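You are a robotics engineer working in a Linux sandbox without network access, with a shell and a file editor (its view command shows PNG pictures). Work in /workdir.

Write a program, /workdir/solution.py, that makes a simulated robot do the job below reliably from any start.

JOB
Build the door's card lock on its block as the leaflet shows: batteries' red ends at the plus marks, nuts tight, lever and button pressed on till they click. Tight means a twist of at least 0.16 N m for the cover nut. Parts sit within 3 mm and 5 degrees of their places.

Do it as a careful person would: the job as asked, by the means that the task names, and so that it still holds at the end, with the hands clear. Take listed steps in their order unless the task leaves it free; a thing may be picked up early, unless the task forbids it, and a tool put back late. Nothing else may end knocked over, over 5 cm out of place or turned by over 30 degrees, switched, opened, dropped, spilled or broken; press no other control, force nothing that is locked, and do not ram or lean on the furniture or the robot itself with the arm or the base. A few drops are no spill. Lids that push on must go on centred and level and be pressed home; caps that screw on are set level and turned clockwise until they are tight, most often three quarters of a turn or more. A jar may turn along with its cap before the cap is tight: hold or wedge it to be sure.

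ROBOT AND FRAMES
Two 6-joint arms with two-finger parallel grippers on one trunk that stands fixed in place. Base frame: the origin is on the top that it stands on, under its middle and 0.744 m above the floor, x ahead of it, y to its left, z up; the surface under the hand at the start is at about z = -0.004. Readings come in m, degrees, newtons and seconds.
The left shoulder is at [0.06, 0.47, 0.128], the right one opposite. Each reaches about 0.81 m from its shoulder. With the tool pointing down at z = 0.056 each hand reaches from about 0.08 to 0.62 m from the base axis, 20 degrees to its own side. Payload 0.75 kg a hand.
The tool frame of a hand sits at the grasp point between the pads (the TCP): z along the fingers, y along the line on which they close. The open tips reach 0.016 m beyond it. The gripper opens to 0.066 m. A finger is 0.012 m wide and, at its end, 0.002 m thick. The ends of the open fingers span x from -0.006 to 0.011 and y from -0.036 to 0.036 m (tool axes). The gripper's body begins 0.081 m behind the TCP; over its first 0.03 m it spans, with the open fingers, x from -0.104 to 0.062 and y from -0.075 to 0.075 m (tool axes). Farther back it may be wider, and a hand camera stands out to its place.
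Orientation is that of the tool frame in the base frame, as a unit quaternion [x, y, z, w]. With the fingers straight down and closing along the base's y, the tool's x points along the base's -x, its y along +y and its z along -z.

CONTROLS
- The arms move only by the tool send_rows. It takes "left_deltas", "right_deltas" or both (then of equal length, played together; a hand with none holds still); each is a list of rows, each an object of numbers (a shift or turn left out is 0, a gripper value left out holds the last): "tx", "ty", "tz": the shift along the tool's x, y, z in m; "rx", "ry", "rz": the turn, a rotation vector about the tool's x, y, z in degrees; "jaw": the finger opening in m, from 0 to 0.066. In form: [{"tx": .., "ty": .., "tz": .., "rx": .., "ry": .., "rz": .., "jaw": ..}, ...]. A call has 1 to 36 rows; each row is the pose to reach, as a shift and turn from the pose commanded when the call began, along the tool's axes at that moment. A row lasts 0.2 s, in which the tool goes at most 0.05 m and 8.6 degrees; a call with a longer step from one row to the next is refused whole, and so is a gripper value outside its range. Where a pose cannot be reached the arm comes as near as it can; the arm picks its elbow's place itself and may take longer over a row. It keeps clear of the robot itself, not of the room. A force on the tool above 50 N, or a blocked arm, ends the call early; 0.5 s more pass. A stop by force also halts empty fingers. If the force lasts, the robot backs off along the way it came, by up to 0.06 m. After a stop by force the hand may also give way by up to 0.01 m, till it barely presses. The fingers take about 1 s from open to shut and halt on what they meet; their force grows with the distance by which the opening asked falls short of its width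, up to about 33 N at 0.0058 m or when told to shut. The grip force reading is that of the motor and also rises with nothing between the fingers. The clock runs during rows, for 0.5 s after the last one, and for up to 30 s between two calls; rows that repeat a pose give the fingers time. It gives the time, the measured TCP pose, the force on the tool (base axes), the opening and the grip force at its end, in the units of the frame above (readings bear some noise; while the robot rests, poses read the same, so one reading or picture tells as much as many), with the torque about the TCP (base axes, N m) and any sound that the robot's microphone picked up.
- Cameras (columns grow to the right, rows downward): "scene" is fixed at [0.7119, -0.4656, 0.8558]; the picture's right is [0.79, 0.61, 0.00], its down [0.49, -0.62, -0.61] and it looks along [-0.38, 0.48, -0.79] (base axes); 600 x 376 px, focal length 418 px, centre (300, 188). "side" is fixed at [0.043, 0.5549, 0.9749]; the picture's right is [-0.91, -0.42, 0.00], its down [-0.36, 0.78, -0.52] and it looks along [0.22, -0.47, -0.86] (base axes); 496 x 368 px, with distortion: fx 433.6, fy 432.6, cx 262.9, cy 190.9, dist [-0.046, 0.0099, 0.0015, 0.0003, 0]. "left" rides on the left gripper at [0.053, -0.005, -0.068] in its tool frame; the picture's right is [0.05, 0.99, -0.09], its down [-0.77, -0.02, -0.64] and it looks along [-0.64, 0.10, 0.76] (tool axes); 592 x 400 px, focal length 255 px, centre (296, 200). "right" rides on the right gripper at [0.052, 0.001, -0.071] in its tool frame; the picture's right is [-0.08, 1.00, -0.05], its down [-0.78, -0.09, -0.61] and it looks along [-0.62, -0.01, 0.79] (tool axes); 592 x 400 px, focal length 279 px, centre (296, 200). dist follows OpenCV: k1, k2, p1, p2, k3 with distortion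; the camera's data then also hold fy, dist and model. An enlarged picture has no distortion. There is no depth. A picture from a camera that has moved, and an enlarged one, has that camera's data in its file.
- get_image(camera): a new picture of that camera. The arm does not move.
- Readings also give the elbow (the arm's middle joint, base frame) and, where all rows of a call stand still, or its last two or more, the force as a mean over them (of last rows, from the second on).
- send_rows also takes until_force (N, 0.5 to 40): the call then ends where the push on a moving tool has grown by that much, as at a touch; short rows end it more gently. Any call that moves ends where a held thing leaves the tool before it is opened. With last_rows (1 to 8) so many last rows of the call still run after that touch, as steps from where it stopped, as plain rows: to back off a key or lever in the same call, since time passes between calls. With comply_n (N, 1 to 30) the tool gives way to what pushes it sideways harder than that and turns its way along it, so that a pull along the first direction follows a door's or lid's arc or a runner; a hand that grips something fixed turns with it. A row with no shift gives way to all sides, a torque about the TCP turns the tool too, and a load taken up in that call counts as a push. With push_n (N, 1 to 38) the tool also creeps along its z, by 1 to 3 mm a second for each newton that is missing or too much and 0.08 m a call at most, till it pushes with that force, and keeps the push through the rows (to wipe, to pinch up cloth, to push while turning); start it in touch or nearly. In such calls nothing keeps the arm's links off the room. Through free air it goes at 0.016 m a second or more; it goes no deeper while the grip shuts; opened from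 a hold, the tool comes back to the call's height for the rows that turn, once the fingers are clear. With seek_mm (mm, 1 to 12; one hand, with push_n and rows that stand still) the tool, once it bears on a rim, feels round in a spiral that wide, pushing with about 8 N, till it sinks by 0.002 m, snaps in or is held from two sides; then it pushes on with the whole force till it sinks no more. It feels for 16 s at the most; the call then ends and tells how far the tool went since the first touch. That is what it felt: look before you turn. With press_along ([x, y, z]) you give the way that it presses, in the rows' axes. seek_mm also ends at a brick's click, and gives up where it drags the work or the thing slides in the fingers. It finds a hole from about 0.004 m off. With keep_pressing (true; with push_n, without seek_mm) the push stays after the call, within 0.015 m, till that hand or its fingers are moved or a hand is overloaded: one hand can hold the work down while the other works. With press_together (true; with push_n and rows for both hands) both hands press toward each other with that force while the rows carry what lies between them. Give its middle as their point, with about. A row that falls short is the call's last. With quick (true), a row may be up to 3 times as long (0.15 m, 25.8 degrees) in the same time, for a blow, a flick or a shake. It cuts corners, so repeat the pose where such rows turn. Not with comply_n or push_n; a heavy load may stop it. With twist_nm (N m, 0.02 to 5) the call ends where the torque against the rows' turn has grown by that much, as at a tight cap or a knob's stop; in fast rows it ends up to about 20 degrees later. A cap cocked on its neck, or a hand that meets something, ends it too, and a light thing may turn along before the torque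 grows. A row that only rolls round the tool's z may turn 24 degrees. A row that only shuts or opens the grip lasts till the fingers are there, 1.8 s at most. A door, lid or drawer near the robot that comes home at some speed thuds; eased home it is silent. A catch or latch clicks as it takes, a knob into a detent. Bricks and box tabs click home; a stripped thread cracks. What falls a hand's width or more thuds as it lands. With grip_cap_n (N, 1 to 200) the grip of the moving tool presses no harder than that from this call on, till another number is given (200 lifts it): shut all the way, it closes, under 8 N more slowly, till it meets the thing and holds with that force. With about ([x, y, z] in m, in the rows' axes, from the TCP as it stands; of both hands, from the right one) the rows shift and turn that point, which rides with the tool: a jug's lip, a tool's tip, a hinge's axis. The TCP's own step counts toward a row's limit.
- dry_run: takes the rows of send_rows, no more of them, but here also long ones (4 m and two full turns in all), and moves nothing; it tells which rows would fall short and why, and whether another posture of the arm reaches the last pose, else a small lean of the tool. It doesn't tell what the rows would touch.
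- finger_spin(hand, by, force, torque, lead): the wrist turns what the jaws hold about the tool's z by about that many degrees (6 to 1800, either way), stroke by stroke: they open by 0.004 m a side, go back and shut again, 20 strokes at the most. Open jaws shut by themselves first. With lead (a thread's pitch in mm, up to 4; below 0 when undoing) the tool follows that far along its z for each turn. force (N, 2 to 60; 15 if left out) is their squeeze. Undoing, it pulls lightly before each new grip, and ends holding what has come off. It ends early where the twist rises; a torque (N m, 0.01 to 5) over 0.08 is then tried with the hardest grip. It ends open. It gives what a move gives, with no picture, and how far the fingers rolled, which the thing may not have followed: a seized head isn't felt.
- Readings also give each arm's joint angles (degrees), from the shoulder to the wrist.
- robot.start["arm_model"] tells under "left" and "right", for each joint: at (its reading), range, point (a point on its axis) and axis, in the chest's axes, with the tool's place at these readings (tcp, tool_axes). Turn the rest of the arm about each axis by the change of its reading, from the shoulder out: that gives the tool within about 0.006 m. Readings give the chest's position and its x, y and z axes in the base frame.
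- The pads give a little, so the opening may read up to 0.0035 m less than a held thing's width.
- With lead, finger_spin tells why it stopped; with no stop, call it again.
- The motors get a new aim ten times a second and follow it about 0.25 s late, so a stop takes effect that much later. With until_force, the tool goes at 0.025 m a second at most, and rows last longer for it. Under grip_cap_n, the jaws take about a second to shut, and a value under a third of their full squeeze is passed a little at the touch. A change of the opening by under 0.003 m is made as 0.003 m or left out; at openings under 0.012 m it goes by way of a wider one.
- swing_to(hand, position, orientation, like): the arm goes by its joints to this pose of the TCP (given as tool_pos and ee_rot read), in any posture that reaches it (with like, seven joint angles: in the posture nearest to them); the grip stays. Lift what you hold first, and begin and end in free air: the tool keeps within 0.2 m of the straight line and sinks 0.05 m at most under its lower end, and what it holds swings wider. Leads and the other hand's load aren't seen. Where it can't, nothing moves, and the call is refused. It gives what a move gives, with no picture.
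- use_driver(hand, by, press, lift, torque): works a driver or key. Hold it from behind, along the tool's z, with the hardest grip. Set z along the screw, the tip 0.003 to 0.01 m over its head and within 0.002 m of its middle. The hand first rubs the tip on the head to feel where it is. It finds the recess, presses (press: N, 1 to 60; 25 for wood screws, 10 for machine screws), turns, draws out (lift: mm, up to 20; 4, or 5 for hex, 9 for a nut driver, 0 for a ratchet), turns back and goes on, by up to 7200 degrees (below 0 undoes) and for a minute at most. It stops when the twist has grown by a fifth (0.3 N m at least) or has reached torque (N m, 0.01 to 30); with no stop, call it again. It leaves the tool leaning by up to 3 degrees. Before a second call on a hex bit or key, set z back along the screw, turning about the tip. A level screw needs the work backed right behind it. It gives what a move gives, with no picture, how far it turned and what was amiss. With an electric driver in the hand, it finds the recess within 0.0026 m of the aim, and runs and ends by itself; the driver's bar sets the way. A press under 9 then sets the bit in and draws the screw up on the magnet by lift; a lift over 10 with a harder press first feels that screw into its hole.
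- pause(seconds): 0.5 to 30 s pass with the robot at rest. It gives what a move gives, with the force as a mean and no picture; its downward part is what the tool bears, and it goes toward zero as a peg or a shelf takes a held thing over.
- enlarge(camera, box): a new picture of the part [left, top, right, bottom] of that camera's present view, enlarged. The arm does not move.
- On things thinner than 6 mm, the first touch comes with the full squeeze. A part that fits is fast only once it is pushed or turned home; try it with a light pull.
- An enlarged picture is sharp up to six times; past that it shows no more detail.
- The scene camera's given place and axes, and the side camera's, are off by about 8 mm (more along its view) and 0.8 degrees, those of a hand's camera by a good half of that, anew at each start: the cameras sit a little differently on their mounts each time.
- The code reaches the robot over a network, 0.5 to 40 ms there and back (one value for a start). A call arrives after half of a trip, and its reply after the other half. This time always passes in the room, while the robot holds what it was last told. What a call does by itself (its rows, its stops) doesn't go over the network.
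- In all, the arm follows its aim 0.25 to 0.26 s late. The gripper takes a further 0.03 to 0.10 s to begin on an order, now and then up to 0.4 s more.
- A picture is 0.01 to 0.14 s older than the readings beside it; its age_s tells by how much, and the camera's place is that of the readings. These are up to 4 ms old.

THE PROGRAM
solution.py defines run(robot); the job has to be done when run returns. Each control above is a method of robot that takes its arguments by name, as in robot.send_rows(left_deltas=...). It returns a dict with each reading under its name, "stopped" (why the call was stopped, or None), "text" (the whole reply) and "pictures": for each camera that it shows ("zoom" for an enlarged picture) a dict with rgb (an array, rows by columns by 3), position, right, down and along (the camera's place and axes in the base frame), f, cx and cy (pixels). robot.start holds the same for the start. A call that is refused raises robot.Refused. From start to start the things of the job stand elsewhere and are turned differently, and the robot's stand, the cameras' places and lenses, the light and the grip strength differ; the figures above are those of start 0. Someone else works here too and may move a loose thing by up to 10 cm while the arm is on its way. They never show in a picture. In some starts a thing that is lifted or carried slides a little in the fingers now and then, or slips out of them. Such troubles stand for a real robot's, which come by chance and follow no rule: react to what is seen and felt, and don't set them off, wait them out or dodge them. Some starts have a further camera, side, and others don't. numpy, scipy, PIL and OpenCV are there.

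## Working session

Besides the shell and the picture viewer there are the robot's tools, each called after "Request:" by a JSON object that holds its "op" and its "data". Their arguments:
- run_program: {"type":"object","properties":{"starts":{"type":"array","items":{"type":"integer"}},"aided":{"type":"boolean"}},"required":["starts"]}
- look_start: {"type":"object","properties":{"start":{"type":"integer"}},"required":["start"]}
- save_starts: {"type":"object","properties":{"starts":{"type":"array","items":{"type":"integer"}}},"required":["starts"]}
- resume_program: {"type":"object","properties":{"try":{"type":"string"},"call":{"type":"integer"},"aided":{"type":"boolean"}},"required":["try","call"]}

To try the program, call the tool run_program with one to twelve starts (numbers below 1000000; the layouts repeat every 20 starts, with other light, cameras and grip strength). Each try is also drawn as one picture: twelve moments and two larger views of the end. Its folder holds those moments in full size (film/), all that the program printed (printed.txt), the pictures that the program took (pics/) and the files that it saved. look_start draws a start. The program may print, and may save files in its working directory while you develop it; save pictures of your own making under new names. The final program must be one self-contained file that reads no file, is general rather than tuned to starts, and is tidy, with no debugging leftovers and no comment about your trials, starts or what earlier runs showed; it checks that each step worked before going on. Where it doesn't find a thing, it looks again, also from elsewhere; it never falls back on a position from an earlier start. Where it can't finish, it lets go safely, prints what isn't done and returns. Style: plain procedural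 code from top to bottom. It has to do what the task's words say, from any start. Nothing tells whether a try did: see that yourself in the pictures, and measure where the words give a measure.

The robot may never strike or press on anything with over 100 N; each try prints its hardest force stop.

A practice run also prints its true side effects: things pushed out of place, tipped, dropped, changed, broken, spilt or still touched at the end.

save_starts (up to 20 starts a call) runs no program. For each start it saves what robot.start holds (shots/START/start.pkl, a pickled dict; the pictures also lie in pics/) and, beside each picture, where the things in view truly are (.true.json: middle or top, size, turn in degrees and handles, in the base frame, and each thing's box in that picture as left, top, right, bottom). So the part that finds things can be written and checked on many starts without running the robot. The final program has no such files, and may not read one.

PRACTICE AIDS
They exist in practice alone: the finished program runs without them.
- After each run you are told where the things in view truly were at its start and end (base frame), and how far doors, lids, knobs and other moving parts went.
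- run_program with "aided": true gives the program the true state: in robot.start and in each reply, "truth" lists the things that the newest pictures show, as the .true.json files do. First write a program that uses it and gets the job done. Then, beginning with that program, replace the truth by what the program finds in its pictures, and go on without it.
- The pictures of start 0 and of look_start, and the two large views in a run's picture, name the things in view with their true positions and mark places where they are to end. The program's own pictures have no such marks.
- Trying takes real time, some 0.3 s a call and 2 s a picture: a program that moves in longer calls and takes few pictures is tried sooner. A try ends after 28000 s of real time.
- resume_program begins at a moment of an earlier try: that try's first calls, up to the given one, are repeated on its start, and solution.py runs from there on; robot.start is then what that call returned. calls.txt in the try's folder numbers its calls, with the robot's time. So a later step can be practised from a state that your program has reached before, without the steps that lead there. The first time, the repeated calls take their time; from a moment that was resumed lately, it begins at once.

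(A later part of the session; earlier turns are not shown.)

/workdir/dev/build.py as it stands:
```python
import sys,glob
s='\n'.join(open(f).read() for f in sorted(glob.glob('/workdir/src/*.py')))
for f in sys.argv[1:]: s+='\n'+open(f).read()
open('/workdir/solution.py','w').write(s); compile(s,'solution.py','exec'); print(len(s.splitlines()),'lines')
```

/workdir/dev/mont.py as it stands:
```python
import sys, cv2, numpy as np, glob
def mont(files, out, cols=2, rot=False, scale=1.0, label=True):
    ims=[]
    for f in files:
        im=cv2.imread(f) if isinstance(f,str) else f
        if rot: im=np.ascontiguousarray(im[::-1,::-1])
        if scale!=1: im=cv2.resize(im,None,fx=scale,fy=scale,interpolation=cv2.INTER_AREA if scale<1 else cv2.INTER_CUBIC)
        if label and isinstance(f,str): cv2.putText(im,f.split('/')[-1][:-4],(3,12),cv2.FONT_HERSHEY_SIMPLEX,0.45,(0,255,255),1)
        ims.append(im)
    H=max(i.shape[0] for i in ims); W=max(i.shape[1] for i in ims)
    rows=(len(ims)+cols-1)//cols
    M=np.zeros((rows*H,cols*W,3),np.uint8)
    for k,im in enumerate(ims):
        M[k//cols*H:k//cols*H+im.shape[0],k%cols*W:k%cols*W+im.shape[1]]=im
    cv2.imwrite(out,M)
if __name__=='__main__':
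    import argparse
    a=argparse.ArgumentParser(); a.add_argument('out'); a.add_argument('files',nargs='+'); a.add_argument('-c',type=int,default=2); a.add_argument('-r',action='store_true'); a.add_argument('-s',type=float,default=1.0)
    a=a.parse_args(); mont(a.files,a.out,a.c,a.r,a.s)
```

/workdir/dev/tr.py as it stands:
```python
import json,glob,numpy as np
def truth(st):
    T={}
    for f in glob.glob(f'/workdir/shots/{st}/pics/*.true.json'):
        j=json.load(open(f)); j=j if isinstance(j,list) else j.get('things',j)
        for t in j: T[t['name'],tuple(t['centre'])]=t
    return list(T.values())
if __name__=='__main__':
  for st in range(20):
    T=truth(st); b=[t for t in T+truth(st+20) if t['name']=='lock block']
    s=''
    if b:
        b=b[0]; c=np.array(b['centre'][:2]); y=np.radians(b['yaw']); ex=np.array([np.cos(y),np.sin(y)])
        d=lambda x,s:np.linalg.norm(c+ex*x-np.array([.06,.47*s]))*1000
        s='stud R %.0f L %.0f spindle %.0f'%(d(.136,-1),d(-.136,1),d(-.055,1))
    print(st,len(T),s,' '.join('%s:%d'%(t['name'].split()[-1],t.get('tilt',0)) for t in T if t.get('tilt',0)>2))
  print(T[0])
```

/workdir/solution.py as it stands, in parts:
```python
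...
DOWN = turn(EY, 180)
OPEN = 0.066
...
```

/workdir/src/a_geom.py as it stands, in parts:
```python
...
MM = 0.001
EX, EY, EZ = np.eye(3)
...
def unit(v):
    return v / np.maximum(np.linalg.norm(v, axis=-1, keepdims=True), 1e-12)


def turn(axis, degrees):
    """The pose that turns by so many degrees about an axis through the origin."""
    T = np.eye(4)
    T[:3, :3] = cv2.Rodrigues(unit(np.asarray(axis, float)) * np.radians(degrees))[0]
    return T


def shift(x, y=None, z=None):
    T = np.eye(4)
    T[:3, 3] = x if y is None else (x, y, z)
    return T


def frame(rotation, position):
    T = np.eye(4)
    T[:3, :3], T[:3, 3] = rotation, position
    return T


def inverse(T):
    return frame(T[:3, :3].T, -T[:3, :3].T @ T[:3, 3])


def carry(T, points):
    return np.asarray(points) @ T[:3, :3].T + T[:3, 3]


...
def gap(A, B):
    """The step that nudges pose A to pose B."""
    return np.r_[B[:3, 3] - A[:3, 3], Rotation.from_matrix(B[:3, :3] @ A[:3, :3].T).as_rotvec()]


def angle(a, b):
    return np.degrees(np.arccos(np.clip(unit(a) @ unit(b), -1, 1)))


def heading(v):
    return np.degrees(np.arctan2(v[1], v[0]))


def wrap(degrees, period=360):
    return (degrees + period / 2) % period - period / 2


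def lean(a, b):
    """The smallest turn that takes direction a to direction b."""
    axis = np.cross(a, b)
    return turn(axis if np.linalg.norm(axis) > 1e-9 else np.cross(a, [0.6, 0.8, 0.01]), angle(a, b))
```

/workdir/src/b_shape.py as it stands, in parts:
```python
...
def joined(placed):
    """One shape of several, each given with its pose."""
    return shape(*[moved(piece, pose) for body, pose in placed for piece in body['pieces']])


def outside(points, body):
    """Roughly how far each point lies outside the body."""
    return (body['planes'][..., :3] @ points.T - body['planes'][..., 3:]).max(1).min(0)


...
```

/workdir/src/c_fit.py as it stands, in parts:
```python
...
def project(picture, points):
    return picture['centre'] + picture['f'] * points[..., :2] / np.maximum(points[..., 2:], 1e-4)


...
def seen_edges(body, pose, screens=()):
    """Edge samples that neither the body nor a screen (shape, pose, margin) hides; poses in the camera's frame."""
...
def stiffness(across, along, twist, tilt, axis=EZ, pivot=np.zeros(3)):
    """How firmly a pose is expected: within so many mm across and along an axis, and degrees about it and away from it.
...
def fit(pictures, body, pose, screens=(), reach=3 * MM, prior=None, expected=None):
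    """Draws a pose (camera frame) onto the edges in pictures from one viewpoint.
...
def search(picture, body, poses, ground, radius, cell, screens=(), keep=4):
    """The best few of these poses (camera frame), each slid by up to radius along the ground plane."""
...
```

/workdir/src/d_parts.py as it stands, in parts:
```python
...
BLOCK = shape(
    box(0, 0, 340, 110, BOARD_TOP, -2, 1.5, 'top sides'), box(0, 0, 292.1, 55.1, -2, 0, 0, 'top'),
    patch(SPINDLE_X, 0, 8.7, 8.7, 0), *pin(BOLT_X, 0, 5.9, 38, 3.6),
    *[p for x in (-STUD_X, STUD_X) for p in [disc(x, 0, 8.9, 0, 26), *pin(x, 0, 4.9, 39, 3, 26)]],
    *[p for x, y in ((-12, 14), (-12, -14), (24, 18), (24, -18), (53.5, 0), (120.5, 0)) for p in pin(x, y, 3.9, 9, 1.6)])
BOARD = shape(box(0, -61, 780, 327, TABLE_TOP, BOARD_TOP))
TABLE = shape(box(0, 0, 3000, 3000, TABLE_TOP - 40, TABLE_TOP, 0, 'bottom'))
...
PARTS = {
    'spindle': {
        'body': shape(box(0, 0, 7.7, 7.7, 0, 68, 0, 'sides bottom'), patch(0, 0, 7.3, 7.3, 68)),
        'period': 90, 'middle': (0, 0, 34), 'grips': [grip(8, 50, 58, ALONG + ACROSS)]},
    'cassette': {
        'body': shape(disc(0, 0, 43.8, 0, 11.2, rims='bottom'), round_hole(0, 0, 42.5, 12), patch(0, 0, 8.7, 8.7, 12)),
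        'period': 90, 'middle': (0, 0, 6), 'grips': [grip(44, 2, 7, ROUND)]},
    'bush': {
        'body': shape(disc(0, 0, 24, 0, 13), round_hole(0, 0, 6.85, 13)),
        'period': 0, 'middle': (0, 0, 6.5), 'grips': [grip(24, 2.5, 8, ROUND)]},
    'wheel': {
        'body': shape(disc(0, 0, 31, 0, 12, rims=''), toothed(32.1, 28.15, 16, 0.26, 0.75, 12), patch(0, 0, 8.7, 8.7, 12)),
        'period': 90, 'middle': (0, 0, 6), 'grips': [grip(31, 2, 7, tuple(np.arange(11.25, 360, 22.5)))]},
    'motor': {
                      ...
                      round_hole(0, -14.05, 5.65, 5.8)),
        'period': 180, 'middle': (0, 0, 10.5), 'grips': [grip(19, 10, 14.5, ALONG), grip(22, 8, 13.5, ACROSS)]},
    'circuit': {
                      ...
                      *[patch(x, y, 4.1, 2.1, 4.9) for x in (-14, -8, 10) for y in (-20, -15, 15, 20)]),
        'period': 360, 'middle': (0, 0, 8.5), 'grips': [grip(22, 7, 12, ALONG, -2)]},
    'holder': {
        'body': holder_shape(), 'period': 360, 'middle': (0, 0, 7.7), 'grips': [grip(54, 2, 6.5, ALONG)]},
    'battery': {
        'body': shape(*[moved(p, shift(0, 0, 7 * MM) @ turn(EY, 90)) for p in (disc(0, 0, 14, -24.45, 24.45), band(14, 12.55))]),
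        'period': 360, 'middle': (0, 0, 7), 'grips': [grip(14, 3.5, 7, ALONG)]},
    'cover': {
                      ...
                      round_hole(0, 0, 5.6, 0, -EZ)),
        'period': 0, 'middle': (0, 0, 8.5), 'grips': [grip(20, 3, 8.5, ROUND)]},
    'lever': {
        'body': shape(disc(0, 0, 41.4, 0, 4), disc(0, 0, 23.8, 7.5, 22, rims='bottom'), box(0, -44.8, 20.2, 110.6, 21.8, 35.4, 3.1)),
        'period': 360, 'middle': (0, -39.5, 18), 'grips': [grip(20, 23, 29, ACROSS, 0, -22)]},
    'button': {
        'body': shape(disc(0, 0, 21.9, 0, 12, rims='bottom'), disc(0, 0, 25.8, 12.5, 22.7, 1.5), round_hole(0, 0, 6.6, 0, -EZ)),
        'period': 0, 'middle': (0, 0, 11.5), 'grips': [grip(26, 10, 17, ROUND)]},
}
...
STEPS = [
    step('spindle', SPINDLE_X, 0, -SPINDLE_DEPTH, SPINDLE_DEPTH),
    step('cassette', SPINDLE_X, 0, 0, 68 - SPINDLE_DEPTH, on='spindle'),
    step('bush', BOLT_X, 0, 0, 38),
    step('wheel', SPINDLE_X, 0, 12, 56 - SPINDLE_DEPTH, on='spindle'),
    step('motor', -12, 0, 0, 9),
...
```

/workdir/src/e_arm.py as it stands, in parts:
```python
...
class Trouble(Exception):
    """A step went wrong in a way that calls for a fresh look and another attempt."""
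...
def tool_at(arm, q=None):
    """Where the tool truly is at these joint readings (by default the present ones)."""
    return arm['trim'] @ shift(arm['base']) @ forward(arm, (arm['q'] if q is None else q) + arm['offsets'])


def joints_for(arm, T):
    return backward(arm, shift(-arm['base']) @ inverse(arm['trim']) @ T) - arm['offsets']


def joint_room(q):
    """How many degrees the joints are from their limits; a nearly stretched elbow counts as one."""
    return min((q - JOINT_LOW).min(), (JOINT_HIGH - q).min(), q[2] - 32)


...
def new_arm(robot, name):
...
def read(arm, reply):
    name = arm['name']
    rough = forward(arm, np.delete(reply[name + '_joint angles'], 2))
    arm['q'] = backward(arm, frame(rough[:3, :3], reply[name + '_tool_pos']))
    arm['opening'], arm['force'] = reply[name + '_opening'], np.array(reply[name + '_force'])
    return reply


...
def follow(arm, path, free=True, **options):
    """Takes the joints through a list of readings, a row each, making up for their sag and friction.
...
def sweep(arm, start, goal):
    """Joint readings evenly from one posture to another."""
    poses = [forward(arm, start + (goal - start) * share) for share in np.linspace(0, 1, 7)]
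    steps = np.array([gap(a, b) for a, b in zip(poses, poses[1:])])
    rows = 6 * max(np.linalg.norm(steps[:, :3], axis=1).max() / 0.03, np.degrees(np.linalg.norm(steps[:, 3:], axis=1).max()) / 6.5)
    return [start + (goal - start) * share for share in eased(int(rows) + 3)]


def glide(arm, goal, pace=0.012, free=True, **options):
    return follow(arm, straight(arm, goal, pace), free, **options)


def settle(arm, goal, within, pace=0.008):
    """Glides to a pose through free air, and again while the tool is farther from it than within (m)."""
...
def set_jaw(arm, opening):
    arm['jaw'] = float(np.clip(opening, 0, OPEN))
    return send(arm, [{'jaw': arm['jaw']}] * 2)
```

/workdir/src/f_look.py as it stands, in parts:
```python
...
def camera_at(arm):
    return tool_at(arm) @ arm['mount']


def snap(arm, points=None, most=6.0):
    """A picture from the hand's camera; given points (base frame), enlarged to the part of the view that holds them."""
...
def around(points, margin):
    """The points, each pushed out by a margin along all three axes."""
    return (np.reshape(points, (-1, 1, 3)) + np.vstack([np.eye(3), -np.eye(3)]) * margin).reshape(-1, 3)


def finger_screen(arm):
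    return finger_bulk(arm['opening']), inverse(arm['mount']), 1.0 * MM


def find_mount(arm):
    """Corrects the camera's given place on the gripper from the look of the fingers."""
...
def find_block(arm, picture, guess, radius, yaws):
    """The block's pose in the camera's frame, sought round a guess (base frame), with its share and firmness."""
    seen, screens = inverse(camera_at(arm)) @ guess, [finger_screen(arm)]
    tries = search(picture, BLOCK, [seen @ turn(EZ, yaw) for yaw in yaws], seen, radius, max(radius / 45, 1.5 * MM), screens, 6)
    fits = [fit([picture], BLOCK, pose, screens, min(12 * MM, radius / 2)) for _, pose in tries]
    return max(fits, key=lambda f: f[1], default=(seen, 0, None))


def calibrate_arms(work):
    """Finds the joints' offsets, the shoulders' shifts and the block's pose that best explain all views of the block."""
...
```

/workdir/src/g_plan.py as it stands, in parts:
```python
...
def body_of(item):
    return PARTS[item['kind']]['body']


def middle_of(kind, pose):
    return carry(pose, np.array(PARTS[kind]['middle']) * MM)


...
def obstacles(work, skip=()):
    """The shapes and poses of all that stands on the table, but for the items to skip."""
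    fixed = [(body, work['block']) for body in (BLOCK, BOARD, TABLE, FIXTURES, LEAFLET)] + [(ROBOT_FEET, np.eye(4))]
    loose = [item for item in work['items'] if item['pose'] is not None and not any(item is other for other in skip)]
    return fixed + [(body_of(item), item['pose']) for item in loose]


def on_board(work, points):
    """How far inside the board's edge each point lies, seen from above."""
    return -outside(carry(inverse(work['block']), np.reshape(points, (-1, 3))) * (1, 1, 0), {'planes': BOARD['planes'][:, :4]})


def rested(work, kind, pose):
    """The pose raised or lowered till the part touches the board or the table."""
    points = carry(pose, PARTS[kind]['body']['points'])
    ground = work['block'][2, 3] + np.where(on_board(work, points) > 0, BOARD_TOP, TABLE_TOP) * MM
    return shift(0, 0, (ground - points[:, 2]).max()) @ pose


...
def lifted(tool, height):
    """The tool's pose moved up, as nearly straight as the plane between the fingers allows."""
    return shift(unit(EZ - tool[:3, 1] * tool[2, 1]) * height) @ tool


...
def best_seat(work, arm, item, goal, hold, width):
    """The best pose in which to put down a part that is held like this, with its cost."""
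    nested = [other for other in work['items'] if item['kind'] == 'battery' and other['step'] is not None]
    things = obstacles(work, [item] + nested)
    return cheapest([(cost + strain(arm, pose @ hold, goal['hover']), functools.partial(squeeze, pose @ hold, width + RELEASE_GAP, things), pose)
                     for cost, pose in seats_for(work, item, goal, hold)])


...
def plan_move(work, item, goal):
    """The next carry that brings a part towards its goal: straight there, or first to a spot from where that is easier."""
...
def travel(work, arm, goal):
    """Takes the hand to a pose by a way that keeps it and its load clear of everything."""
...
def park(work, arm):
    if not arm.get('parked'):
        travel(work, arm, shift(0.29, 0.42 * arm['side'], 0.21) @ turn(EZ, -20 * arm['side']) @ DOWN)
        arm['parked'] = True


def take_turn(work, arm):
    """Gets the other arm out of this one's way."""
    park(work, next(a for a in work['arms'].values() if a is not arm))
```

```bash
cd /workdir; cat > src/h_find.py <<'E'

# ---------------------------------------------------------------- finding the loose parts

def squared(kind, pose):
    """The same pose, with a round part's free turn chosen so that its y axis lies level."""
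    if kind == 'battery':
        side = unit(np.cross(EZ, pose[:3, 0]))
        upright = np.column_stack([pose[:3, 0], side, np.cross(pose[:3, 0], side)])
        return frame(upright, middle_of(kind, pose)) @ shift(-np.array(PARTS[kind]['middle']) * MM)
    if PARTS[kind]['period'] == 0 and pose[2, 2] < 0.98:
        return pose @ turn(EZ, wrap(heading(pose[2, :2]), 180))
    return pose


def postures(work, kind, spot):
    """The poses in which a part can rest with its middle over a spot."""
    part, turns = PARTS[kind], []
    for rest, period in [(np.eye(4), part['period'])] + [(turn(EX, by), 360) for by in part.get('tips', ())]:
        turns += [turn(EZ, yaw) @ rest for yaw in np.arange(0, period or 1, np.clip(0.2 / part['body']['radius'], 3, 15))]
    inside = on_board(work, spot + np.array([0 * EX, EX, EY]) * MM)
    if -part['body']['radius'] - 10 * MM < inside[0] < 12 * MM:
        edge = np.cross(np.r_[inside[1:] - inside[0], 0], EZ)
        turns += [turn(edge, by) @ rest for by in part.get('overhangs', ()) for rest in turns if rest[2, 2] > 0.999]
    return [rested(work, kind, shift(spot) @ rest @ shift(-np.array(part['middle']) * MM)) for rest in turns]


def screens_for(work, arm, skip):
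    """What may hide a part from the hand's camera, with poses in the camera's frame."""
    eye = inverse(camera_at(arm))
    things = [(body, eye @ pose, 0.0) for body, pose in obstacles(work, skip) if body in_front(body)]
    return [finger_screen(arm)] + things
E
cat > src/h_find.py <<'E'

# ---------------------------------------------------------------- finding the loose parts

def squared(kind, pose):
    """The same pose, with a round part's free turn chosen so that its y axis lies level."""
    if kind == 'battery':
        side = unit(np.cross(EZ, pose[:3, 0]))
        upright = np.column_stack([pose[:3, 0], side, np.cross(pose[:3, 0], side)])
        return frame(upright, middle_of(kind, pose)) @ shift(-np.array(PARTS[kind]['middle']) * MM)
    if PARTS[kind]['period'] == 0 and pose[2, 2] < 0.98:
        return pose @ turn(EZ, wrap(heading(pose[2, :2]), 180))
    return pose


def postures(work, kind, spot):
    """The poses in which a part can rest with its middle over a spot."""
    part, turns = PARTS[kind], []
    for rest, period in [(np.eye(4), part['period'])] + [(turn(EX, by), 360) for by in part.get('tips', ())]:
        turns += [turn(EZ, yaw) @ rest for yaw in np.arange(0, period or 1, np.clip(0.25 / part['body']['radius'], 3, 15))]
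    inside = on_board(work, spot + np.array([0 * EX, EX, EY]) * MM)
    if -part['body']['radius'] - 10 * MM < inside[0] < 12 * MM:
        edge = np.cross(np.r_[inside[1:] - inside[0], 0], EZ)
        turns += [turn(edge, by) @ rest for by in part.get('overhangs', ()) for rest in turns if rest[2, 2] > 0.999]
    return [rested(work, kind, shift(spot) @ rest @ shift(-np.array(part['middle']) * MM)) for rest in turns]


def screens_for(work, arm, spot, skip):
    """What may hide a spot from the hand's camera, with poses in the camera's frame."""
    camera = camera_at(arm)
    sight = np.linspace(spot, camera[:3, 3], 12)
    near = [(body, pose) for body, pose in obstacles(work, skip)
            if body is not BOARD and body is not TABLE and outside(carry(inverse(pose), sight), body).min() < 0.07]
    return [finger_screen(arm)] + [(body, inverse(camera) @ pose, 0.0) for body, pose in near]


def fit_loose(picture, kind, pose, camera, screens, reach, tilt):
    """Fits a part that rests at about this pose (base frame), give or take a tilt.  Gives its pose and share."""
    seen = inverse(camera) @ pose
    prior = stiffness(10, 1.5, 15, tilt, camera[2, :3], seen[:3, :3] @ PARTS[kind]['body']['middle'])
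    seen, share, _ = fit([picture], PARTS[kind]['body'], seen, screens, reach, prior)
    return squared(kind, camera @ seen), share


def look_for(work, picture, camera, kind, spot, radius, screens):
    """The best fit of a part within a radius of a spot: its pose and share."""
    poses, eye = postures(work, kind, spot), inverse(camera)
    ground = eye @ shift(middle_of(kind, poses[0]))
    cell = max(0.8 * MM, PARTS[kind]['body']['radius'] / 60, ground[2, 3] / picture['f'])
    tries = search(picture, PARTS[kind]['body'], [eye @ pose for pose in poses], ground, radius, cell, screens, 6)
    fits = [fit_loose(picture, kind, rested(work, kind, camera @ pose), camera, screens, 3 * MM, 5) for _, pose in tries]
    return max(fits, key=lambda f: f[1], default=(None, 0))


def measure(work, arm, item):
    """Looks at a loose part from where the hand is and updates its pose.  Says whether it is there."""
    kind, camera = item['kind'], camera_at(arm)
    spot = middle_of(kind, item['pose'])
    picture, screens = snap(arm, around(carry(item['pose'], body_of(item)['points']), 12 * MM)), screens_for(work, arm, spot, [item])
    found = fit_loose(picture, kind, item['pose'], camera, screens, 2.5 * MM, 3)
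    if not item.get('measured') or found[1] < 0.9 * item['measured']:
        found = max(found, look_for(work, picture, camera, kind, spot, 15 * MM, screens), key=lambda f: f[1])
    if found[1] < PARTS[kind].get('least', 0.35):
        return False
    item['pose'], item['measured'] = found
    return True
E
cat > src/i_work.py <<'E'

# ---------------------------------------------------------------- taking and putting parts

def pick(work, item, goal):
    """Takes a part up with the hand and hold that suit its goal.  Gives that arm, and where it is to put the part."""
    for _ in range(4):
        arm, grip, hold, stop = plan_move(work, item, goal)
        before = item['pose']
        take_turn(work, arm)
        arm['jaw'] = min(grip['width'] + APPROACH_GAP, OPEN)
        travel(work, arm, lifted(before @ hold, PICK_RISE))
        if not measure(work, arm, item):
            raise Trouble(f"the {item['kind']} is not where it was")
        change = gap(before @ hold, item['pose'] @ hold)
        if np.linalg.norm(change[:3]) < 10 * MM and np.linalg.norm(change[3:]) < np.radians(8):
            break
    else:
        raise Trouble(f"the {item['kind']} can't be made out")
    top = carry(item['pose'], body_of(item)['points'])[:, 2].max() - carry(item['pose'] @ hold, (0, 0, FINGER_TIP))[2]
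    glide(arm, lifted(item['pose'] @ hold, top + 8 * MM))
    before = item['pose']
    if not measure(work, arm, item) or np.linalg.norm(gap(before @ hold, item['pose'] @ hold)[:3]) > 4 * MM:
        raise Trouble(f"the {item['kind']} has moved")
    settle(arm, item['pose'] @ hold, 1.0 * MM, 0.006)
    set_jaw(arm, 0)
    in_hand, pinch = inverse(tool_at(arm)) @ item['pose'], carry(inverse(hold), grip['at'])
    in_hand = shift(0, -carry(in_hand, grip['at'])[1], 0) @ in_hand
    arm['held'] = {'item': item, 'pose': in_hand, 'pinch': pinch, 'width': grip['width'], 'share': 0}
    check_grip(arm)
    glide(arm, lifted(tool_at(arm), 12 * MM), 0.005, free=False)
    glide(arm, lifted(tool_at(arm), PICK_RISE - 12 * MM))
    measure_held(work, arm, held_picture(arm))
    return arm, stop


def check_grip(arm):
    if not -4.5 * MM < arm['opening'] - arm['held']['width'] < 2.5 * MM:
        raise Trouble(f"the {arm['held']['item']['kind']} is not in the fingers as it should be")


def held_picture(arm, also=()):
    """A picture of the part in the fingers, and of some further points."""
    points = carry(tool_at(arm) @ arm['held']['pose'], body_of(arm['held']['item'])['points'])
    return snap(arm, np.vstack([around(points, 8 * MM), *also]))


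def measure_held(work, arm, picture):
    """Updates the pose of the part in the fingers from a picture."""
    check_grip(arm)
    held, eye = arm['held'], inverse(arm['mount'])
    body, expected = body_of(held['item']), eye @ held['pose']
    prior = stiffness(1.0, 0.5, 3, 1.5, eye[:3, 1], carry(eye, held['pinch']) - expected[:3, 3])
    seen, share, _ = fit([picture], body, expected, [finger_screen(arm)], 2.5 * MM, prior)
    if share < 0.25:
        raise Trouble(f"the {held['item']['kind']} can't be made out in the fingers")
    held['pose'], held['share'] = arm['mount'] @ seen, share


def lock_shape(work):
    """The block with the parts that are on it so far, in the block's frame."""
    back = inverse(work['block'])
    return joined([(BLOCK, np.eye(4))] + [(body_of(item), back @ item['pose']) for item in work['items'] if item['step']])


def measure_lock(work, arm, picture):
    """Trims the arm's reckoning so that it agrees with the lock as a picture shows it."""
    screens = [finger_screen(arm)]
    if arm['held']:
        screens.append((body_of(arm['held']['item']), inverse(arm['mount']) @ arm['held']['pose'], 1.5 * MM))
    camera = camera_at(arm)
    expected = inverse(camera) @ work['block']
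    prior = stiffness(3, 3, 0.6, 0.4, camera[2, :3], inverse(arm['mount'])[:3, 3] - expected[:3, 3])
    seen, share, _ = fit([picture], lock_shape(work), expected, screens, 4 * MM, prior)
    if share < 0.3:
        raise Trouble("the lock can't be made out")
    arm['trim'] = work['block'] @ inverse(seen) @ inverse(camera) @ arm['trim']


def goal_of(work, step):
    """Where a step's part belongs, given how the part that carries it has come to sit."""
    pose = work['block'] @ step['seat']
    for item in work['items']:
        if item['step'] and item['kind'] == step.get('on'):
            meant = work['block'] @ item['step']['seat']
            period = PARTS[item['kind']]['period']
            actual = item['pose'] @ turn(EZ, -period * round(heading((inverse(meant) @ item['pose'])[:2, 0]) / period))
            pose = actual @ inverse(meant) @ pose
    return dict(step, pose=shift(0, 0, step.get('short', 0)) @ pose)


def let_go(work, arm, rise):
    """Opens the fingers a little and takes the hand up."""
    held = arm['held']
    held['item']['pose'], arm['held'] = tool_at(arm) @ held['pose'], None
    set_jaw(arm, held['width'] + RELEASE_GAP)
    glide(arm, lifted(tool_at(arm), 14 * MM), 0.005, free=False)
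    glide(arm, lifted(tool_at(arm), rise - 14 * MM))


def seat_for_held(work, arm, goal):
    held = arm['held']
    cost, seat = best_seat(work, arm, held['item'], goal, inverse(held['pose']), held['width'])
    if cost == np.inf:
        raise Trouble(f"the {held['item']['kind']} can't be put in as it is held")
    return seat


def put_down(work, arm, stop):
    """Stands the held part on a free spot."""
    held, seat = arm['held'], seat_for_held(work, arm, stop)
    travel(work, arm, lifted(seat @ inverse(held['pose']), stop['hover']))
    measure_held(work, arm, held_picture(arm))
    glide(arm, lifted(seat @ inverse(held['pose']), 6 * MM))
    glide(arm, lifted(seat @ inverse(held['pose']), -1.5 * MM), 0.003, free=False)
    let_go(work, arm, PICK_RISE)
    item = held['item']
    item['pose'], item['measured'] = rested(work, item['kind'], seat @ lean(EZ, seat[2, :3])), 0


def over_seat(arm, seat, height):
    """The tool's pose that has the held part at a height over its seat."""
    pose = arm['held']['pose']
    if PARTS[arm['held']['item']['kind']]['period'] == 0:
        pose = pose @ turn(EZ, heading((inverse(tool_at(arm) @ pose) @ seat)[:2, 0]))
    return seat @ shift(0, 0, height) @ inverse(pose)


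def offset_from(arm, seat):
    """Where the held part's foot is in its seat's frame."""
    return (inverse(seat) @ tool_at(arm) @ arm['held']['pose'])[:3, 3]


def look_at_seat(work, arm, seat):
    picture = held_picture(arm, [around(seat[:3, 3], 35 * MM)])
    measure_held(work, arm, picture)
    measure_lock(work, arm, picture)


def insert(work, arm, goal):
    """Brings the held part over its place, lines it up by eye and lowers it till it sits."""
    seat, entry = seat_for_held(work, arm, goal), goal['entry']
    travel(work, arm, shift(0, 0, goal['hover']) @ seat @ inverse(arm['held']['pose']))
    look_at_seat(work, arm, seat)
    for _ in range(4):
        glide(arm, over_seat(arm, seat, entry + 8 * MM))
        look_at_seat(work, arm, seat)
        for height in (4, 2.5, 2, 2, 2):
            glide(arm, over_seat(arm, seat, entry + height * MM), 0.004)
            if height < 3 and np.linalg.norm(offset_from(arm, seat)[:2]) < 0.5 * MM:
                break
        glide(arm, over_seat(arm, seat, entry - 7 * MM), 0.003, free=False)
        if offset_from(arm, seat)[2] < entry - 3.5 * MM:
            glide(arm, over_seat(arm, seat, -2.5 * MM), 0.006, free=False)
            if offset_from(arm, seat)[2] < 2.5 * MM:
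                return seat
    raise Trouble(f"the {goal['kind']} won't go into its place")


def check_seated(work, arm, item, step):
    """Measures a part that was put into the lock, and books it if it sits as it should."""
    picture = snap(arm, around(carry(item['pose'], body_of(item)['points']), 25 * MM))
    item['step'] = step
    measure_lock(work, arm, picture)
    camera = camera_at(arm)
    expected = inverse(camera) @ item['pose']
    prior = stiffness(0.6, 0.6, 4, 1.5, camera[2, :3])
    seen, share, _ = fit([picture], body_of(item), expected, screens_for(work, arm, item['pose'][:3, 3], [item]), 2 * MM, prior)
    item['pose'] = squared(item['kind'], camera @ seen)
    return share


def do_step(work, step):
    item = next(item for item in work['items'] if item['kind'] == step['kind'] and not item['step'])
    goal = goal_of(work, step)
    for _ in range(4):
        arm, stop = pick(work, item, goal)
        if stop is goal:
            break
        put_down(work, arm, stop)
    seat = insert(work, arm, goal)
    let_go(work, arm, max(goal['hover'], 40 * MM))
    item['pose'] = shift(0, 0, -step.get('short', 0)) @ seat
    check_seated(work, arm, item, step)
E
python3 - <<'E'
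p='/workdir/src/d_parts.py'; s=open(p).read()
s=s.replace("'period': 90, 'middle': (0, 0, 34),","'period': 90, 'middle': (0, 0, 34), 'tips': (90,),")
s=s.replace("'period': 90, 'middle': (0, 0, 6), 'grips': [grip(44","'period': 90, 'middle': (0, 0, 6), 'overhangs': (16, 24, 32), 'grips': [grip(44")
s=s.replace("'period': 0, 'middle': (0, 0, 6.5),","'period': 0, 'middle': (0, 0, 6.5), 'tips': (90,), 'overhangs': (30, 42),")
s=s.replace("'period': 90, 'middle': (0, 0, 6), 'grips': [grip(31","'period': 90, 'middle': (0, 0, 6), 'overhangs': (23, 33), 'grips': [grip(31")
s=s.replace("'period': 180, 'middle': (0, 0, 10.5),","'period': 180, 'middle': (0, 0, 10.5), 'overhangs': (18, 30),")
s=s.replace("'period': 360, 'middle': (0, 0, 8.5), 'grips': [grip(22","'period': 360, 'middle': (0, 0, 8.5), 'overhangs': (14, 23), 'grips': [grip(22")
s=s.replace("'period': 360, 'middle': (0, 0, 7.7),","'period': 360, 'middle': (0, 0, 7.7), 'overhangs': (11, 18),")
s=s.replace("'period': 360, 'middle': (0, 0, 7),","'period': 360, 'middle': (0, 0, 7), 'overhangs': (16,),")
s=s.replace("'period': 0, 'middle': (0, 0, 8.5),","'period': 0, 'middle': (0, 0, 8.5), 'tips': (90, 126), 'overhangs': (36,),")
s=s.replace("'period': 360, 'middle': (0, -39.5, 18),","'period': 360, 'middle': (0, -39.5, 18), 'tips': (8, 16, 23), 'least': 0.25,")
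s=s.replace("'period': 0, 'middle': (0, 0, 11.5),","'period': 0, 'middle': (0, 0, 11.5), 'tips': (80,), 'overhangs': (32,),")
open(p,'w').write(s)
E
cat >> src/f_look.py <<'E'
E
cat > src/j_start.py <<'E'

# ---------------------------------------------------------------- getting to know the arms and the block

def view_pose(arm, spot, yaw, tilt, roll, far):
    """The tool's pose that has a spot at a distance in the part of the camera's view that the fingers leave free."""
    facing = turn(EZ, yaw) @ turn(EX, roll) @ turn(EY, tilt) @ DOWN
    return shift(spot - carry(facing @ arm['mount'], unit(np.array([0, -0.38, 1])) * far)) @ facing


def study_block(work, arm):
    """Looks at the block from several sides, to find it and the errors in this arm's readings."""
    side, count = arm['side'], 0
    for x, yaw, tilt, roll, far in ((60, -10, -10, 0, 0.29), (60, -70, -20, 0, 0.26), (100, -120, -5, 10, 0.24), (80, -30, -30, -15, 0.24),
                                    (90, 30, 0, -15, 0.24), (70, -40, 0, -20, 0.21), (110, 150, 25, 0, 0.22), (110, -170, 20, 15, 0.22)):
        q = joints_for(arm, view_pose(arm, carry(work['block'], (-side * x * MM, 0, 0)), yaw * side, tilt, roll * side, far))
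        if joint_room(q) < 0:
            continue
        follow(arm, sweep(arm, arm['q'], q))
        known = bool(work['views'])
        seen, share, _ = find_block(arm, snap(arm), work['block'], 0.04 if known else 0.13, range(-8, 9, 2) if known else range(-21, 22, 3))
        if share > 0.42:
            if not known:
                pose = camera_at(arm) @ seen
                work['block'] = shift(pose[:3, 3]) @ turn(EZ, heading(pose[:3, 0]))
            work['views'].append((arm, arm['q'], seen))
            calibrate_arms(work)
            count += 1
    arm['parked'] = False
    if count < 2:
        raise Trouble('the block was not found')


def get_ready(robot):
    arms = {name: new_arm(robot, name) for name in ('left', 'right')}
    work = {'arms': arms, 'views': [], 'items': [], 'block': shift(0.4, 0.03, 0.052) @ turn(EZ, -90)}
    for arm in arms.values():
        follow(arm, sweep(arm, arm['q'], joints_for(arm, shift(0.29, 0.42 * arm['side'], 0.21) @ turn(EZ, -20 * arm['side']) @ DOWN)))
        find_mount(arm)
    for arm in arms.values():
        study_block(work, arm)
        park(work, arm)
    return work
E
cat > dev/aid.py <<'E'
KINDS={'square spindle':'spindle','spring cassette':'cassette','clutch wheel':'wheel','bolt bush':'bush','lock motor':'motor','reader circuit':'circuit','battery holder':'holder','lock battery':'battery','lock cover':'cover','cover nut':'nut','bolt button':'button','lock lever':'lever'}
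def true_items(work,T):
    items=[]
    for t in T:
        if t['name'] in KINDS:
            k=KINDS[t['name']]; tip=turn(EX,t['tilt']) if k=='lever' else np.eye(4)
            pose=rested(work,k,shift(t['centre'])@turn(EZ,t['yaw'])@tip@shift(-np.array(PARTS[k]['middle'])*MM))
            items.append({'kind':k,'pose':pose,'step':None})
    return items
def all_truth(robot):
    T={}
    for r in (robot.start,robot.get_image(camera='scene')):
        for t in r['truth']: T[t['name'],tuple(t['centre'])]=t
    return list(T.values())
E
cat > dev/hooks.py <<'E'
import pickle, time, traceback, os
np.set_printoptions(precision=2,suppress=True,linewidth=200)
LOG=open('log.txt','w'); STATE={'n':0,'t':0,'calls':0,'truth':{},'draw':True}; MOVES=[]
def log(*a): print(f"[{STATE['calls']} {STATE['t']:.0f}s]",*a,file=LOG,flush=True)
def mmdeg(g): return np.r_[g[:3]*1000,np.degrees(g[3:])]
def drawn(pic,items,screens=(),tag=''):
    im=cv2.cvtColor(pic['rgb'],cv2.COLOR_RGB2BGR); cols=[(255,0,255),(0,255,255),(255,255,0),(0,128,255),(0,255,0)]
    for k,it in enumerate(items):
        body,pose=it[:2]; P,A,_=seen_edges(body,pose,it[2] if len(it)>2 else screens); P=carry(pose,P); at=project(pic,P)
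        for u,z in zip(at,P[:,2]):
            if z>0 and np.abs(u).max()<5000: cv2.circle(im,(int(round(u[0]*16)),int(round(u[1]*16))),12,cols[k%5],-1,cv2.LINE_AA,4)
    STATE['n']+=1; name=f"o{STATE['calls']:04d}_{tag}.jpg"; cv2.imwrite(name,np.ascontiguousarray(im[::-1,::-1]),[1,88]); return name
class Spy:
    def __init__(s,r): s.r=r; s.start=r.start; s.Refused=r.Refused
    def __getattr__(s,k):
        f=getattr(s.r,k)
        def g(**kw):
            STATE['calls']+=1; r=f(**kw); STATE['last']=r
            if r.get('truth'): STATE['truth']=r['truth']
            if 't' in r: STATE['t']=r['t']
            if k not in('get_image','enlarge'):
                extra=[l for l in r['text'].splitlines() if not l.startswith(('t:','left_','right_','chest'))]
                if r.get('stopped') or any(o in kw for o in('seek_mm','push_n','torque')) or 'sound' in r['text'].lower() or 'heard' in r['text'].lower(): log('   reply',k,{a:b for a,b in kw.items() if 'deltas' not in a},r.get('stopped'),' | '.join(extra)[:400])
            return r
        return g
def wrapfn(name):
    def deco(w):
        f=globals()[name]; globals()[name]=lambda *a,**k: w(f,*a,**k)
    return deco
def rel(work,pose): return mmdeg(gap(np.eye(4),inverse(work['block'])@pose))
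@wrapfn('snap')
def _(f,*a,**k):
    STATE['pic']=f(*a,**k); STATE['fits']=[]; return STATE['pic']
@wrapfn('fit')
def _(f,pics,body,pose,screens=(),*a,**k):
    r=f(pics,body,pose,screens,*a,**k); STATE['fit']=(body,r[0],screens); STATE['share']=r[1]; return r
@wrapfn('plan_move')
def _(f,work,item,goal):
    t=time.process_time(); r=f(work,item,goal); arm,grip,hold,stop=r
    log('plan',item['kind'],arm['name'],'w',grip['width']*1000,'tilt %.0f'%np.degrees(np.arcsin(-hold[2,0])),'direct' if stop is goal else ('via',stop['pose'][:3,3]),'q',joints_for(arm,item['pose']@hold).round(),'cpu %.1f'%(time.process_time()-t)); return r
@wrapfn('measure')
def _(f,work,arm,item):
    p=item['pose']; r=f(work,arm,item)
    log(' measure',item['kind'],r,'share %.2f'%item.get('measured',0),'moved',mmdeg(gap(p,item['pose'])),'tilt %.1f'%angle(item['pose'][:3,2],EZ),'rest %.1f'%((item['pose'][2,3]-rested(work,item['kind'],item['pose'])[2,3])*1000))
    drawn(STATE['pic'],[(body_of(item),inverse(camera_at(arm))@item['pose'])],screens_for(work,arm,item['pose'][:3,3],[item]),'m_'+item['kind']); return r
@wrapfn('measure_held')
def _(f,work,arm,pic):
    h=arm['held']; p=h['pose']
    try: return f(work,arm,pic)
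    finally:
        log(' held share %.2f'%STATE['share'],'open %.1f'%(arm['opening']*1000),'moved',mmdeg(gap(p,h['pose']))); STATE['fits'].append(STATE['fit']); drawn(pic,STATE['fits'],tag='h_'+h['item']['kind'])
@wrapfn('measure_lock')
def _(f,work,arm,pic):
    p=tool_at(arm)
    try: return f(work,arm,pic)
    finally:
        log(' lock share %.2f'%STATE['share'],'trim',mmdeg(gap(p,tool_at(arm)))); STATE['fits'].append(STATE['fit']); drawn(pic,STATE['fits'],tag='h_'+arm['held']['item']['kind'] if arm['held'] else 'c')
@wrapfn('glide')
def _(f,arm,goal,pace=0.012,free=True,**k):
    r=f(arm,goal,pace,free,**k); log('  glide' if free else '  press','err',mmdeg(gap(goal,tool_at(arm))),'F',arm['force'],'z %.1f'%(tool_at(arm)[2,3]*1000)); return r
@wrapfn('travel')
def _(f,work,arm,goal):
    t=STATE['t']; r=f(work,arm,goal); log('  travel',arm['name'],'err',mmdeg(gap(goal,tool_at(arm))),'q',arm['q'].round(),'took %.0f'%(STATE['t']-t)); return r
@wrapfn('check_seated')
def _(f,work,arm,item,step):
    p=item['pose']; r=f(work,arm,item,step); log('SEATED',item['kind'],'share %.2f'%STATE['share'],'moved',mmdeg(gap(p,item['pose'])),'at',rel(work,item['pose']))
    drawn(STATE['pic'],STATE['fits']+[STATE['fit']],tag='c'); return r
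def save(work,tag):
    w=dict(work,arms={n:{k:v for k,v in a.items() if k!='robot'} for n,a in work['arms'].items()},views=[])
    pickle.dump(w,open(f"state_{STATE['calls']}_{tag}.pkl",'wb'))
E
cat > dev/x2.py <<'E'
def run(robot):
    robot=Spy(robot); work=get_ready(robot); work['items']=true_items(work,all_truth(robot)); log(len(work['items']),[a['offsets'] for a in work['arms'].values()],work['block'][:3,3]*1000)
    for n,step in enumerate(STEPS[:11]):
        save(work,str(n)); log('STEP',n,step['kind'])
        try: do_step(work,step)
        except Exception as e:
            log(traceback.format_exc()); break
E
python3 dev/build.py dev/hooks.py dev/aid.py dev/x2.py
cat > dev/t1.py <<'E'
exec(open('/workdir/dev/base.py').read()); exec(open('/workdir/dev/aid.py').read())
from tr import truth
class R: pass
def offline(st):
    r=R(); r.start=pickle.load(open(f'/workdir/shots/{st}/start.pkl','rb')); T=truth(st)
    b=[t for t in T+truth(st+20) if t['name']=='lock block'][0]
    work={'arms':{n:new_arm(r,n) for n in('left','right')},'block':shift(*b['centre'][:2],[t for t in T if 'cover'==t['name'][-5:]][0]['foot_top_z'][0]+.046)@turn(EZ,b['yaw'])}
    work['items']=true_items(work,T); return work
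if __name__=='__main__':
  for st in map(int,sys.argv[1:]):
    work=offline(st); print('start',st)
    for step in STEPS:
        its=[i for i in work['items'] if i['kind']==step['kind'] and not i['step']]
        if not its: continue
        item=its[0]; goal=goal_of(work,step)
        for k in range(3):
            t=time.time()
            try: arm,grip,hold,stop=plan_move(work,item,goal)
            except Trouble as e: print('  !!',e); break
            c,seat=best_seat(work,arm,item,stop,hold,grip['width'])
            print(' ',item['kind'],arm['name'],'tilt %.0f'%np.degrees(np.arcsin(-hold[2,0])),'direct' if stop is goal else stop['pose'][:3,3],joints_for(arm,item['pose']@hold).round(),joints_for(arm,seat@hold).round(),'cost %.1f cpu %.1f'%(c,time.time()-t))
            item['pose']=seat
            if stop is goal: break
        item['pose']=work['block']@step['seat']; item['step']=step
E
python3 dev/t1.py 2 5
```

```text
1418 lines
start 2
  spindle left tilt -16 direct [ 42.  34.  72. -11.  86. -43.] [ 51.  38.  60.  10.  69. 143.] cost 0.5 cpu 0.3
  cassette left tilt 16 direct [ 31.  -6. 142.  19.  33. -54.] [ 53.  38.  65.   6.  62. -20.] cost 0.4 cpu 0.7
  bush left tilt 0 direct [  26.    9.  121.    0.   50. -136.] [ 52.  41.  59.  -0.  81. 146.] cost 0.2 cpu 0.5
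  wheel left tilt 16 direct [ 42.  18. 109.  20.  53. -96.] [55. 36. 65. -1. 62.  3.] cost 0.4 cpu 0.7
  motor left tilt -24 direct [ 47.  23. 100.  -1.  80.  -2.] [ 52.  42.  59.  15.  60. 141.] cost 0.9 cpu 0.2
  circuit left tilt -24 direct [13. 33. 84. 23. 74. 57.] [ 54.  50.  44.  14.  66. 145.] cost 3.1 cpu 0.1
  holder right tilt 0 direct [ 11.  19. 105.  -0.  56. 143.] [ 43.  28.  81.  -0.  71. 129.] cost 0.0 cpu 0.0
  battery right tilt 0 direct [ 31. -15. 150.  -0.  46.  20.] [ 43.  27.  80.  -0.  72. 129.] cost 0.0 cpu 0.0
  battery right tilt 0 direct [ 24.  10. 120.  -0.  51.  21.] [ 42.  30.  76.  -0.  74. 128.] cost 0.0 cpu 0.0
  battery right tilt 32 direct [ 64.  -5. 148. -61.  25.  98.] [ 54.  43.  58. -21. 103. 140.] cost 1.8 cpu 0.4
  cover right tilt -8 direct [ 66.  30.  82.  -4.  76. -26.] [ 48.  34.  66.   6.  75. 133.] cost 0.2 cpu 0.1
  nut right tilt 0 direct [ 37.   1. 132.   0.  47. -96.] [ 39.  20.  87.  -0.  72. 125.] cost 0.0 cpu 0.1
  nut right tilt 0 [0.24 0.   0.  ] [ 12.   1. 131.  -0.  47. 140.] [ 69.  36.  77.  -0.  68. 140.] cost 0.0 cpu 0.3
  nut left tilt 0 direct [70. 36. 76.  0. 68. -1.] [ 50.  33.  66.   0.  81. -36.] cost 0.0 cpu 0.1
  lever left tilt -16 direct [ 65.  23. 101.   3.  87.   5.] [  62.   40.   52.  -15.   82. -113.] cost 1.2 cpu 0.1
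  button right tilt -24 direct [ 30.   6. 127. -32.  51. -70.] [ 54.  40.  57.  11.  62. 151.] cost 1.0 cpu 0.9
start 5
  spindle left tilt 0 direct [ 17.  15. 101.  -0.  64.  24.] [ 43.  22.  85.   0.  73. -48.] cost 0.0 cpu 0.1
  cassette left tilt 0 direct [ -0.  10. 120.   0.  50. -90.] [ 43.  24.  88.   0.  68. -48.] cost 0.0 cpu 0.1
  bush left tilt 40 direct [72. 51. 58. -9. 32. 14.] [  20.   13.  116.   52.   50. -105.] cost 2.6 cpu 1.0
  wheel left tilt 0 direct [ 22.   6. 126.  -0.  48.   2.] [ 43.  23.  87.   0.  70. -37.] cost 0.0 cpu 0.1
  motor left tilt 16 direct [   6.   23.   99.   13.   69. -136.] [ 41.  22.  91.  14.  58. -57.] cost 0.4 cpu 0.6
  !! the circuit lies where no hand can take it
  holder right tilt -16 direct [ 37.   2. 132.  20.  51.  64.] [ 53.  43.  56.  10.  68. 141.] cost 0.5 cpu 0.1
  battery left tilt 8 direct [75. 49. 53.  0. 71. -2.] [ 52.  40.  59.   5.  75. -40.] cost 0.2 cpu 0.1
  battery right tilt -16 direct [ 65.  17. 110.  -8.  67. -25.] [ 51.  45.  50.  10.  72. 140.] cost 1.2 cpu 0.1
  battery right tilt -16 direct [ 44.  41.  68. -17.  72. -82.] [ 54.  40.  60.  10.  67. 142.] cost 0.4 cpu 0.1
  cover left tilt 0 direct [ 63.  13. 108.   0.  59. -28.] [ 48.  29.  73.  -0.  78. 137.] cost 0.0 cpu 0.1
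  nut left tilt 0 [0.24 0.   0.  ] [  4.  21. 102.  -0.  57. 118.] [ 70.  36.  76.   0.  68. -21.] cost 0.0 cpu 1.1
  nut right tilt 0 direct [ 69.  36.  77.  -0.  68. 145.] [ 53.  44.  47.  -0.  89. 144.] cost 1.3 cpu 0.3
  nut right tilt 0 [0.24 0.   0.  ] [ 61.  22. 100.   0.  58. -35.] [ 69.  36.  77.  -0.  68. 145.] cost 0.0 cpu 0.3
  nut left tilt 0 direct [70. 36. 76.  0. 68. -6.] [ 34.  13.  99.   0.  69. -57.] cost 0.0 cpu 0.1
  lever left tilt 8 direct [ 55. -24. 154. -19.  52. -77.] [  42.   21.   82.    5.   83. -140.] cost 0.1 cpu 0.2
  button right tilt 0 [0.24 0.   0.  ] [ 41.   8. 121.  -0.  51. 139.] [ 69.  35.  76.  -0.  69. 130.] cost 0.0 cpu 1.0
  button left tilt 0 direct [ 70.  35.  76.   0.  69. -21.] [ 38.  16.  93.   0.  71. -53.] cost 0.0 cpu 0.1
```

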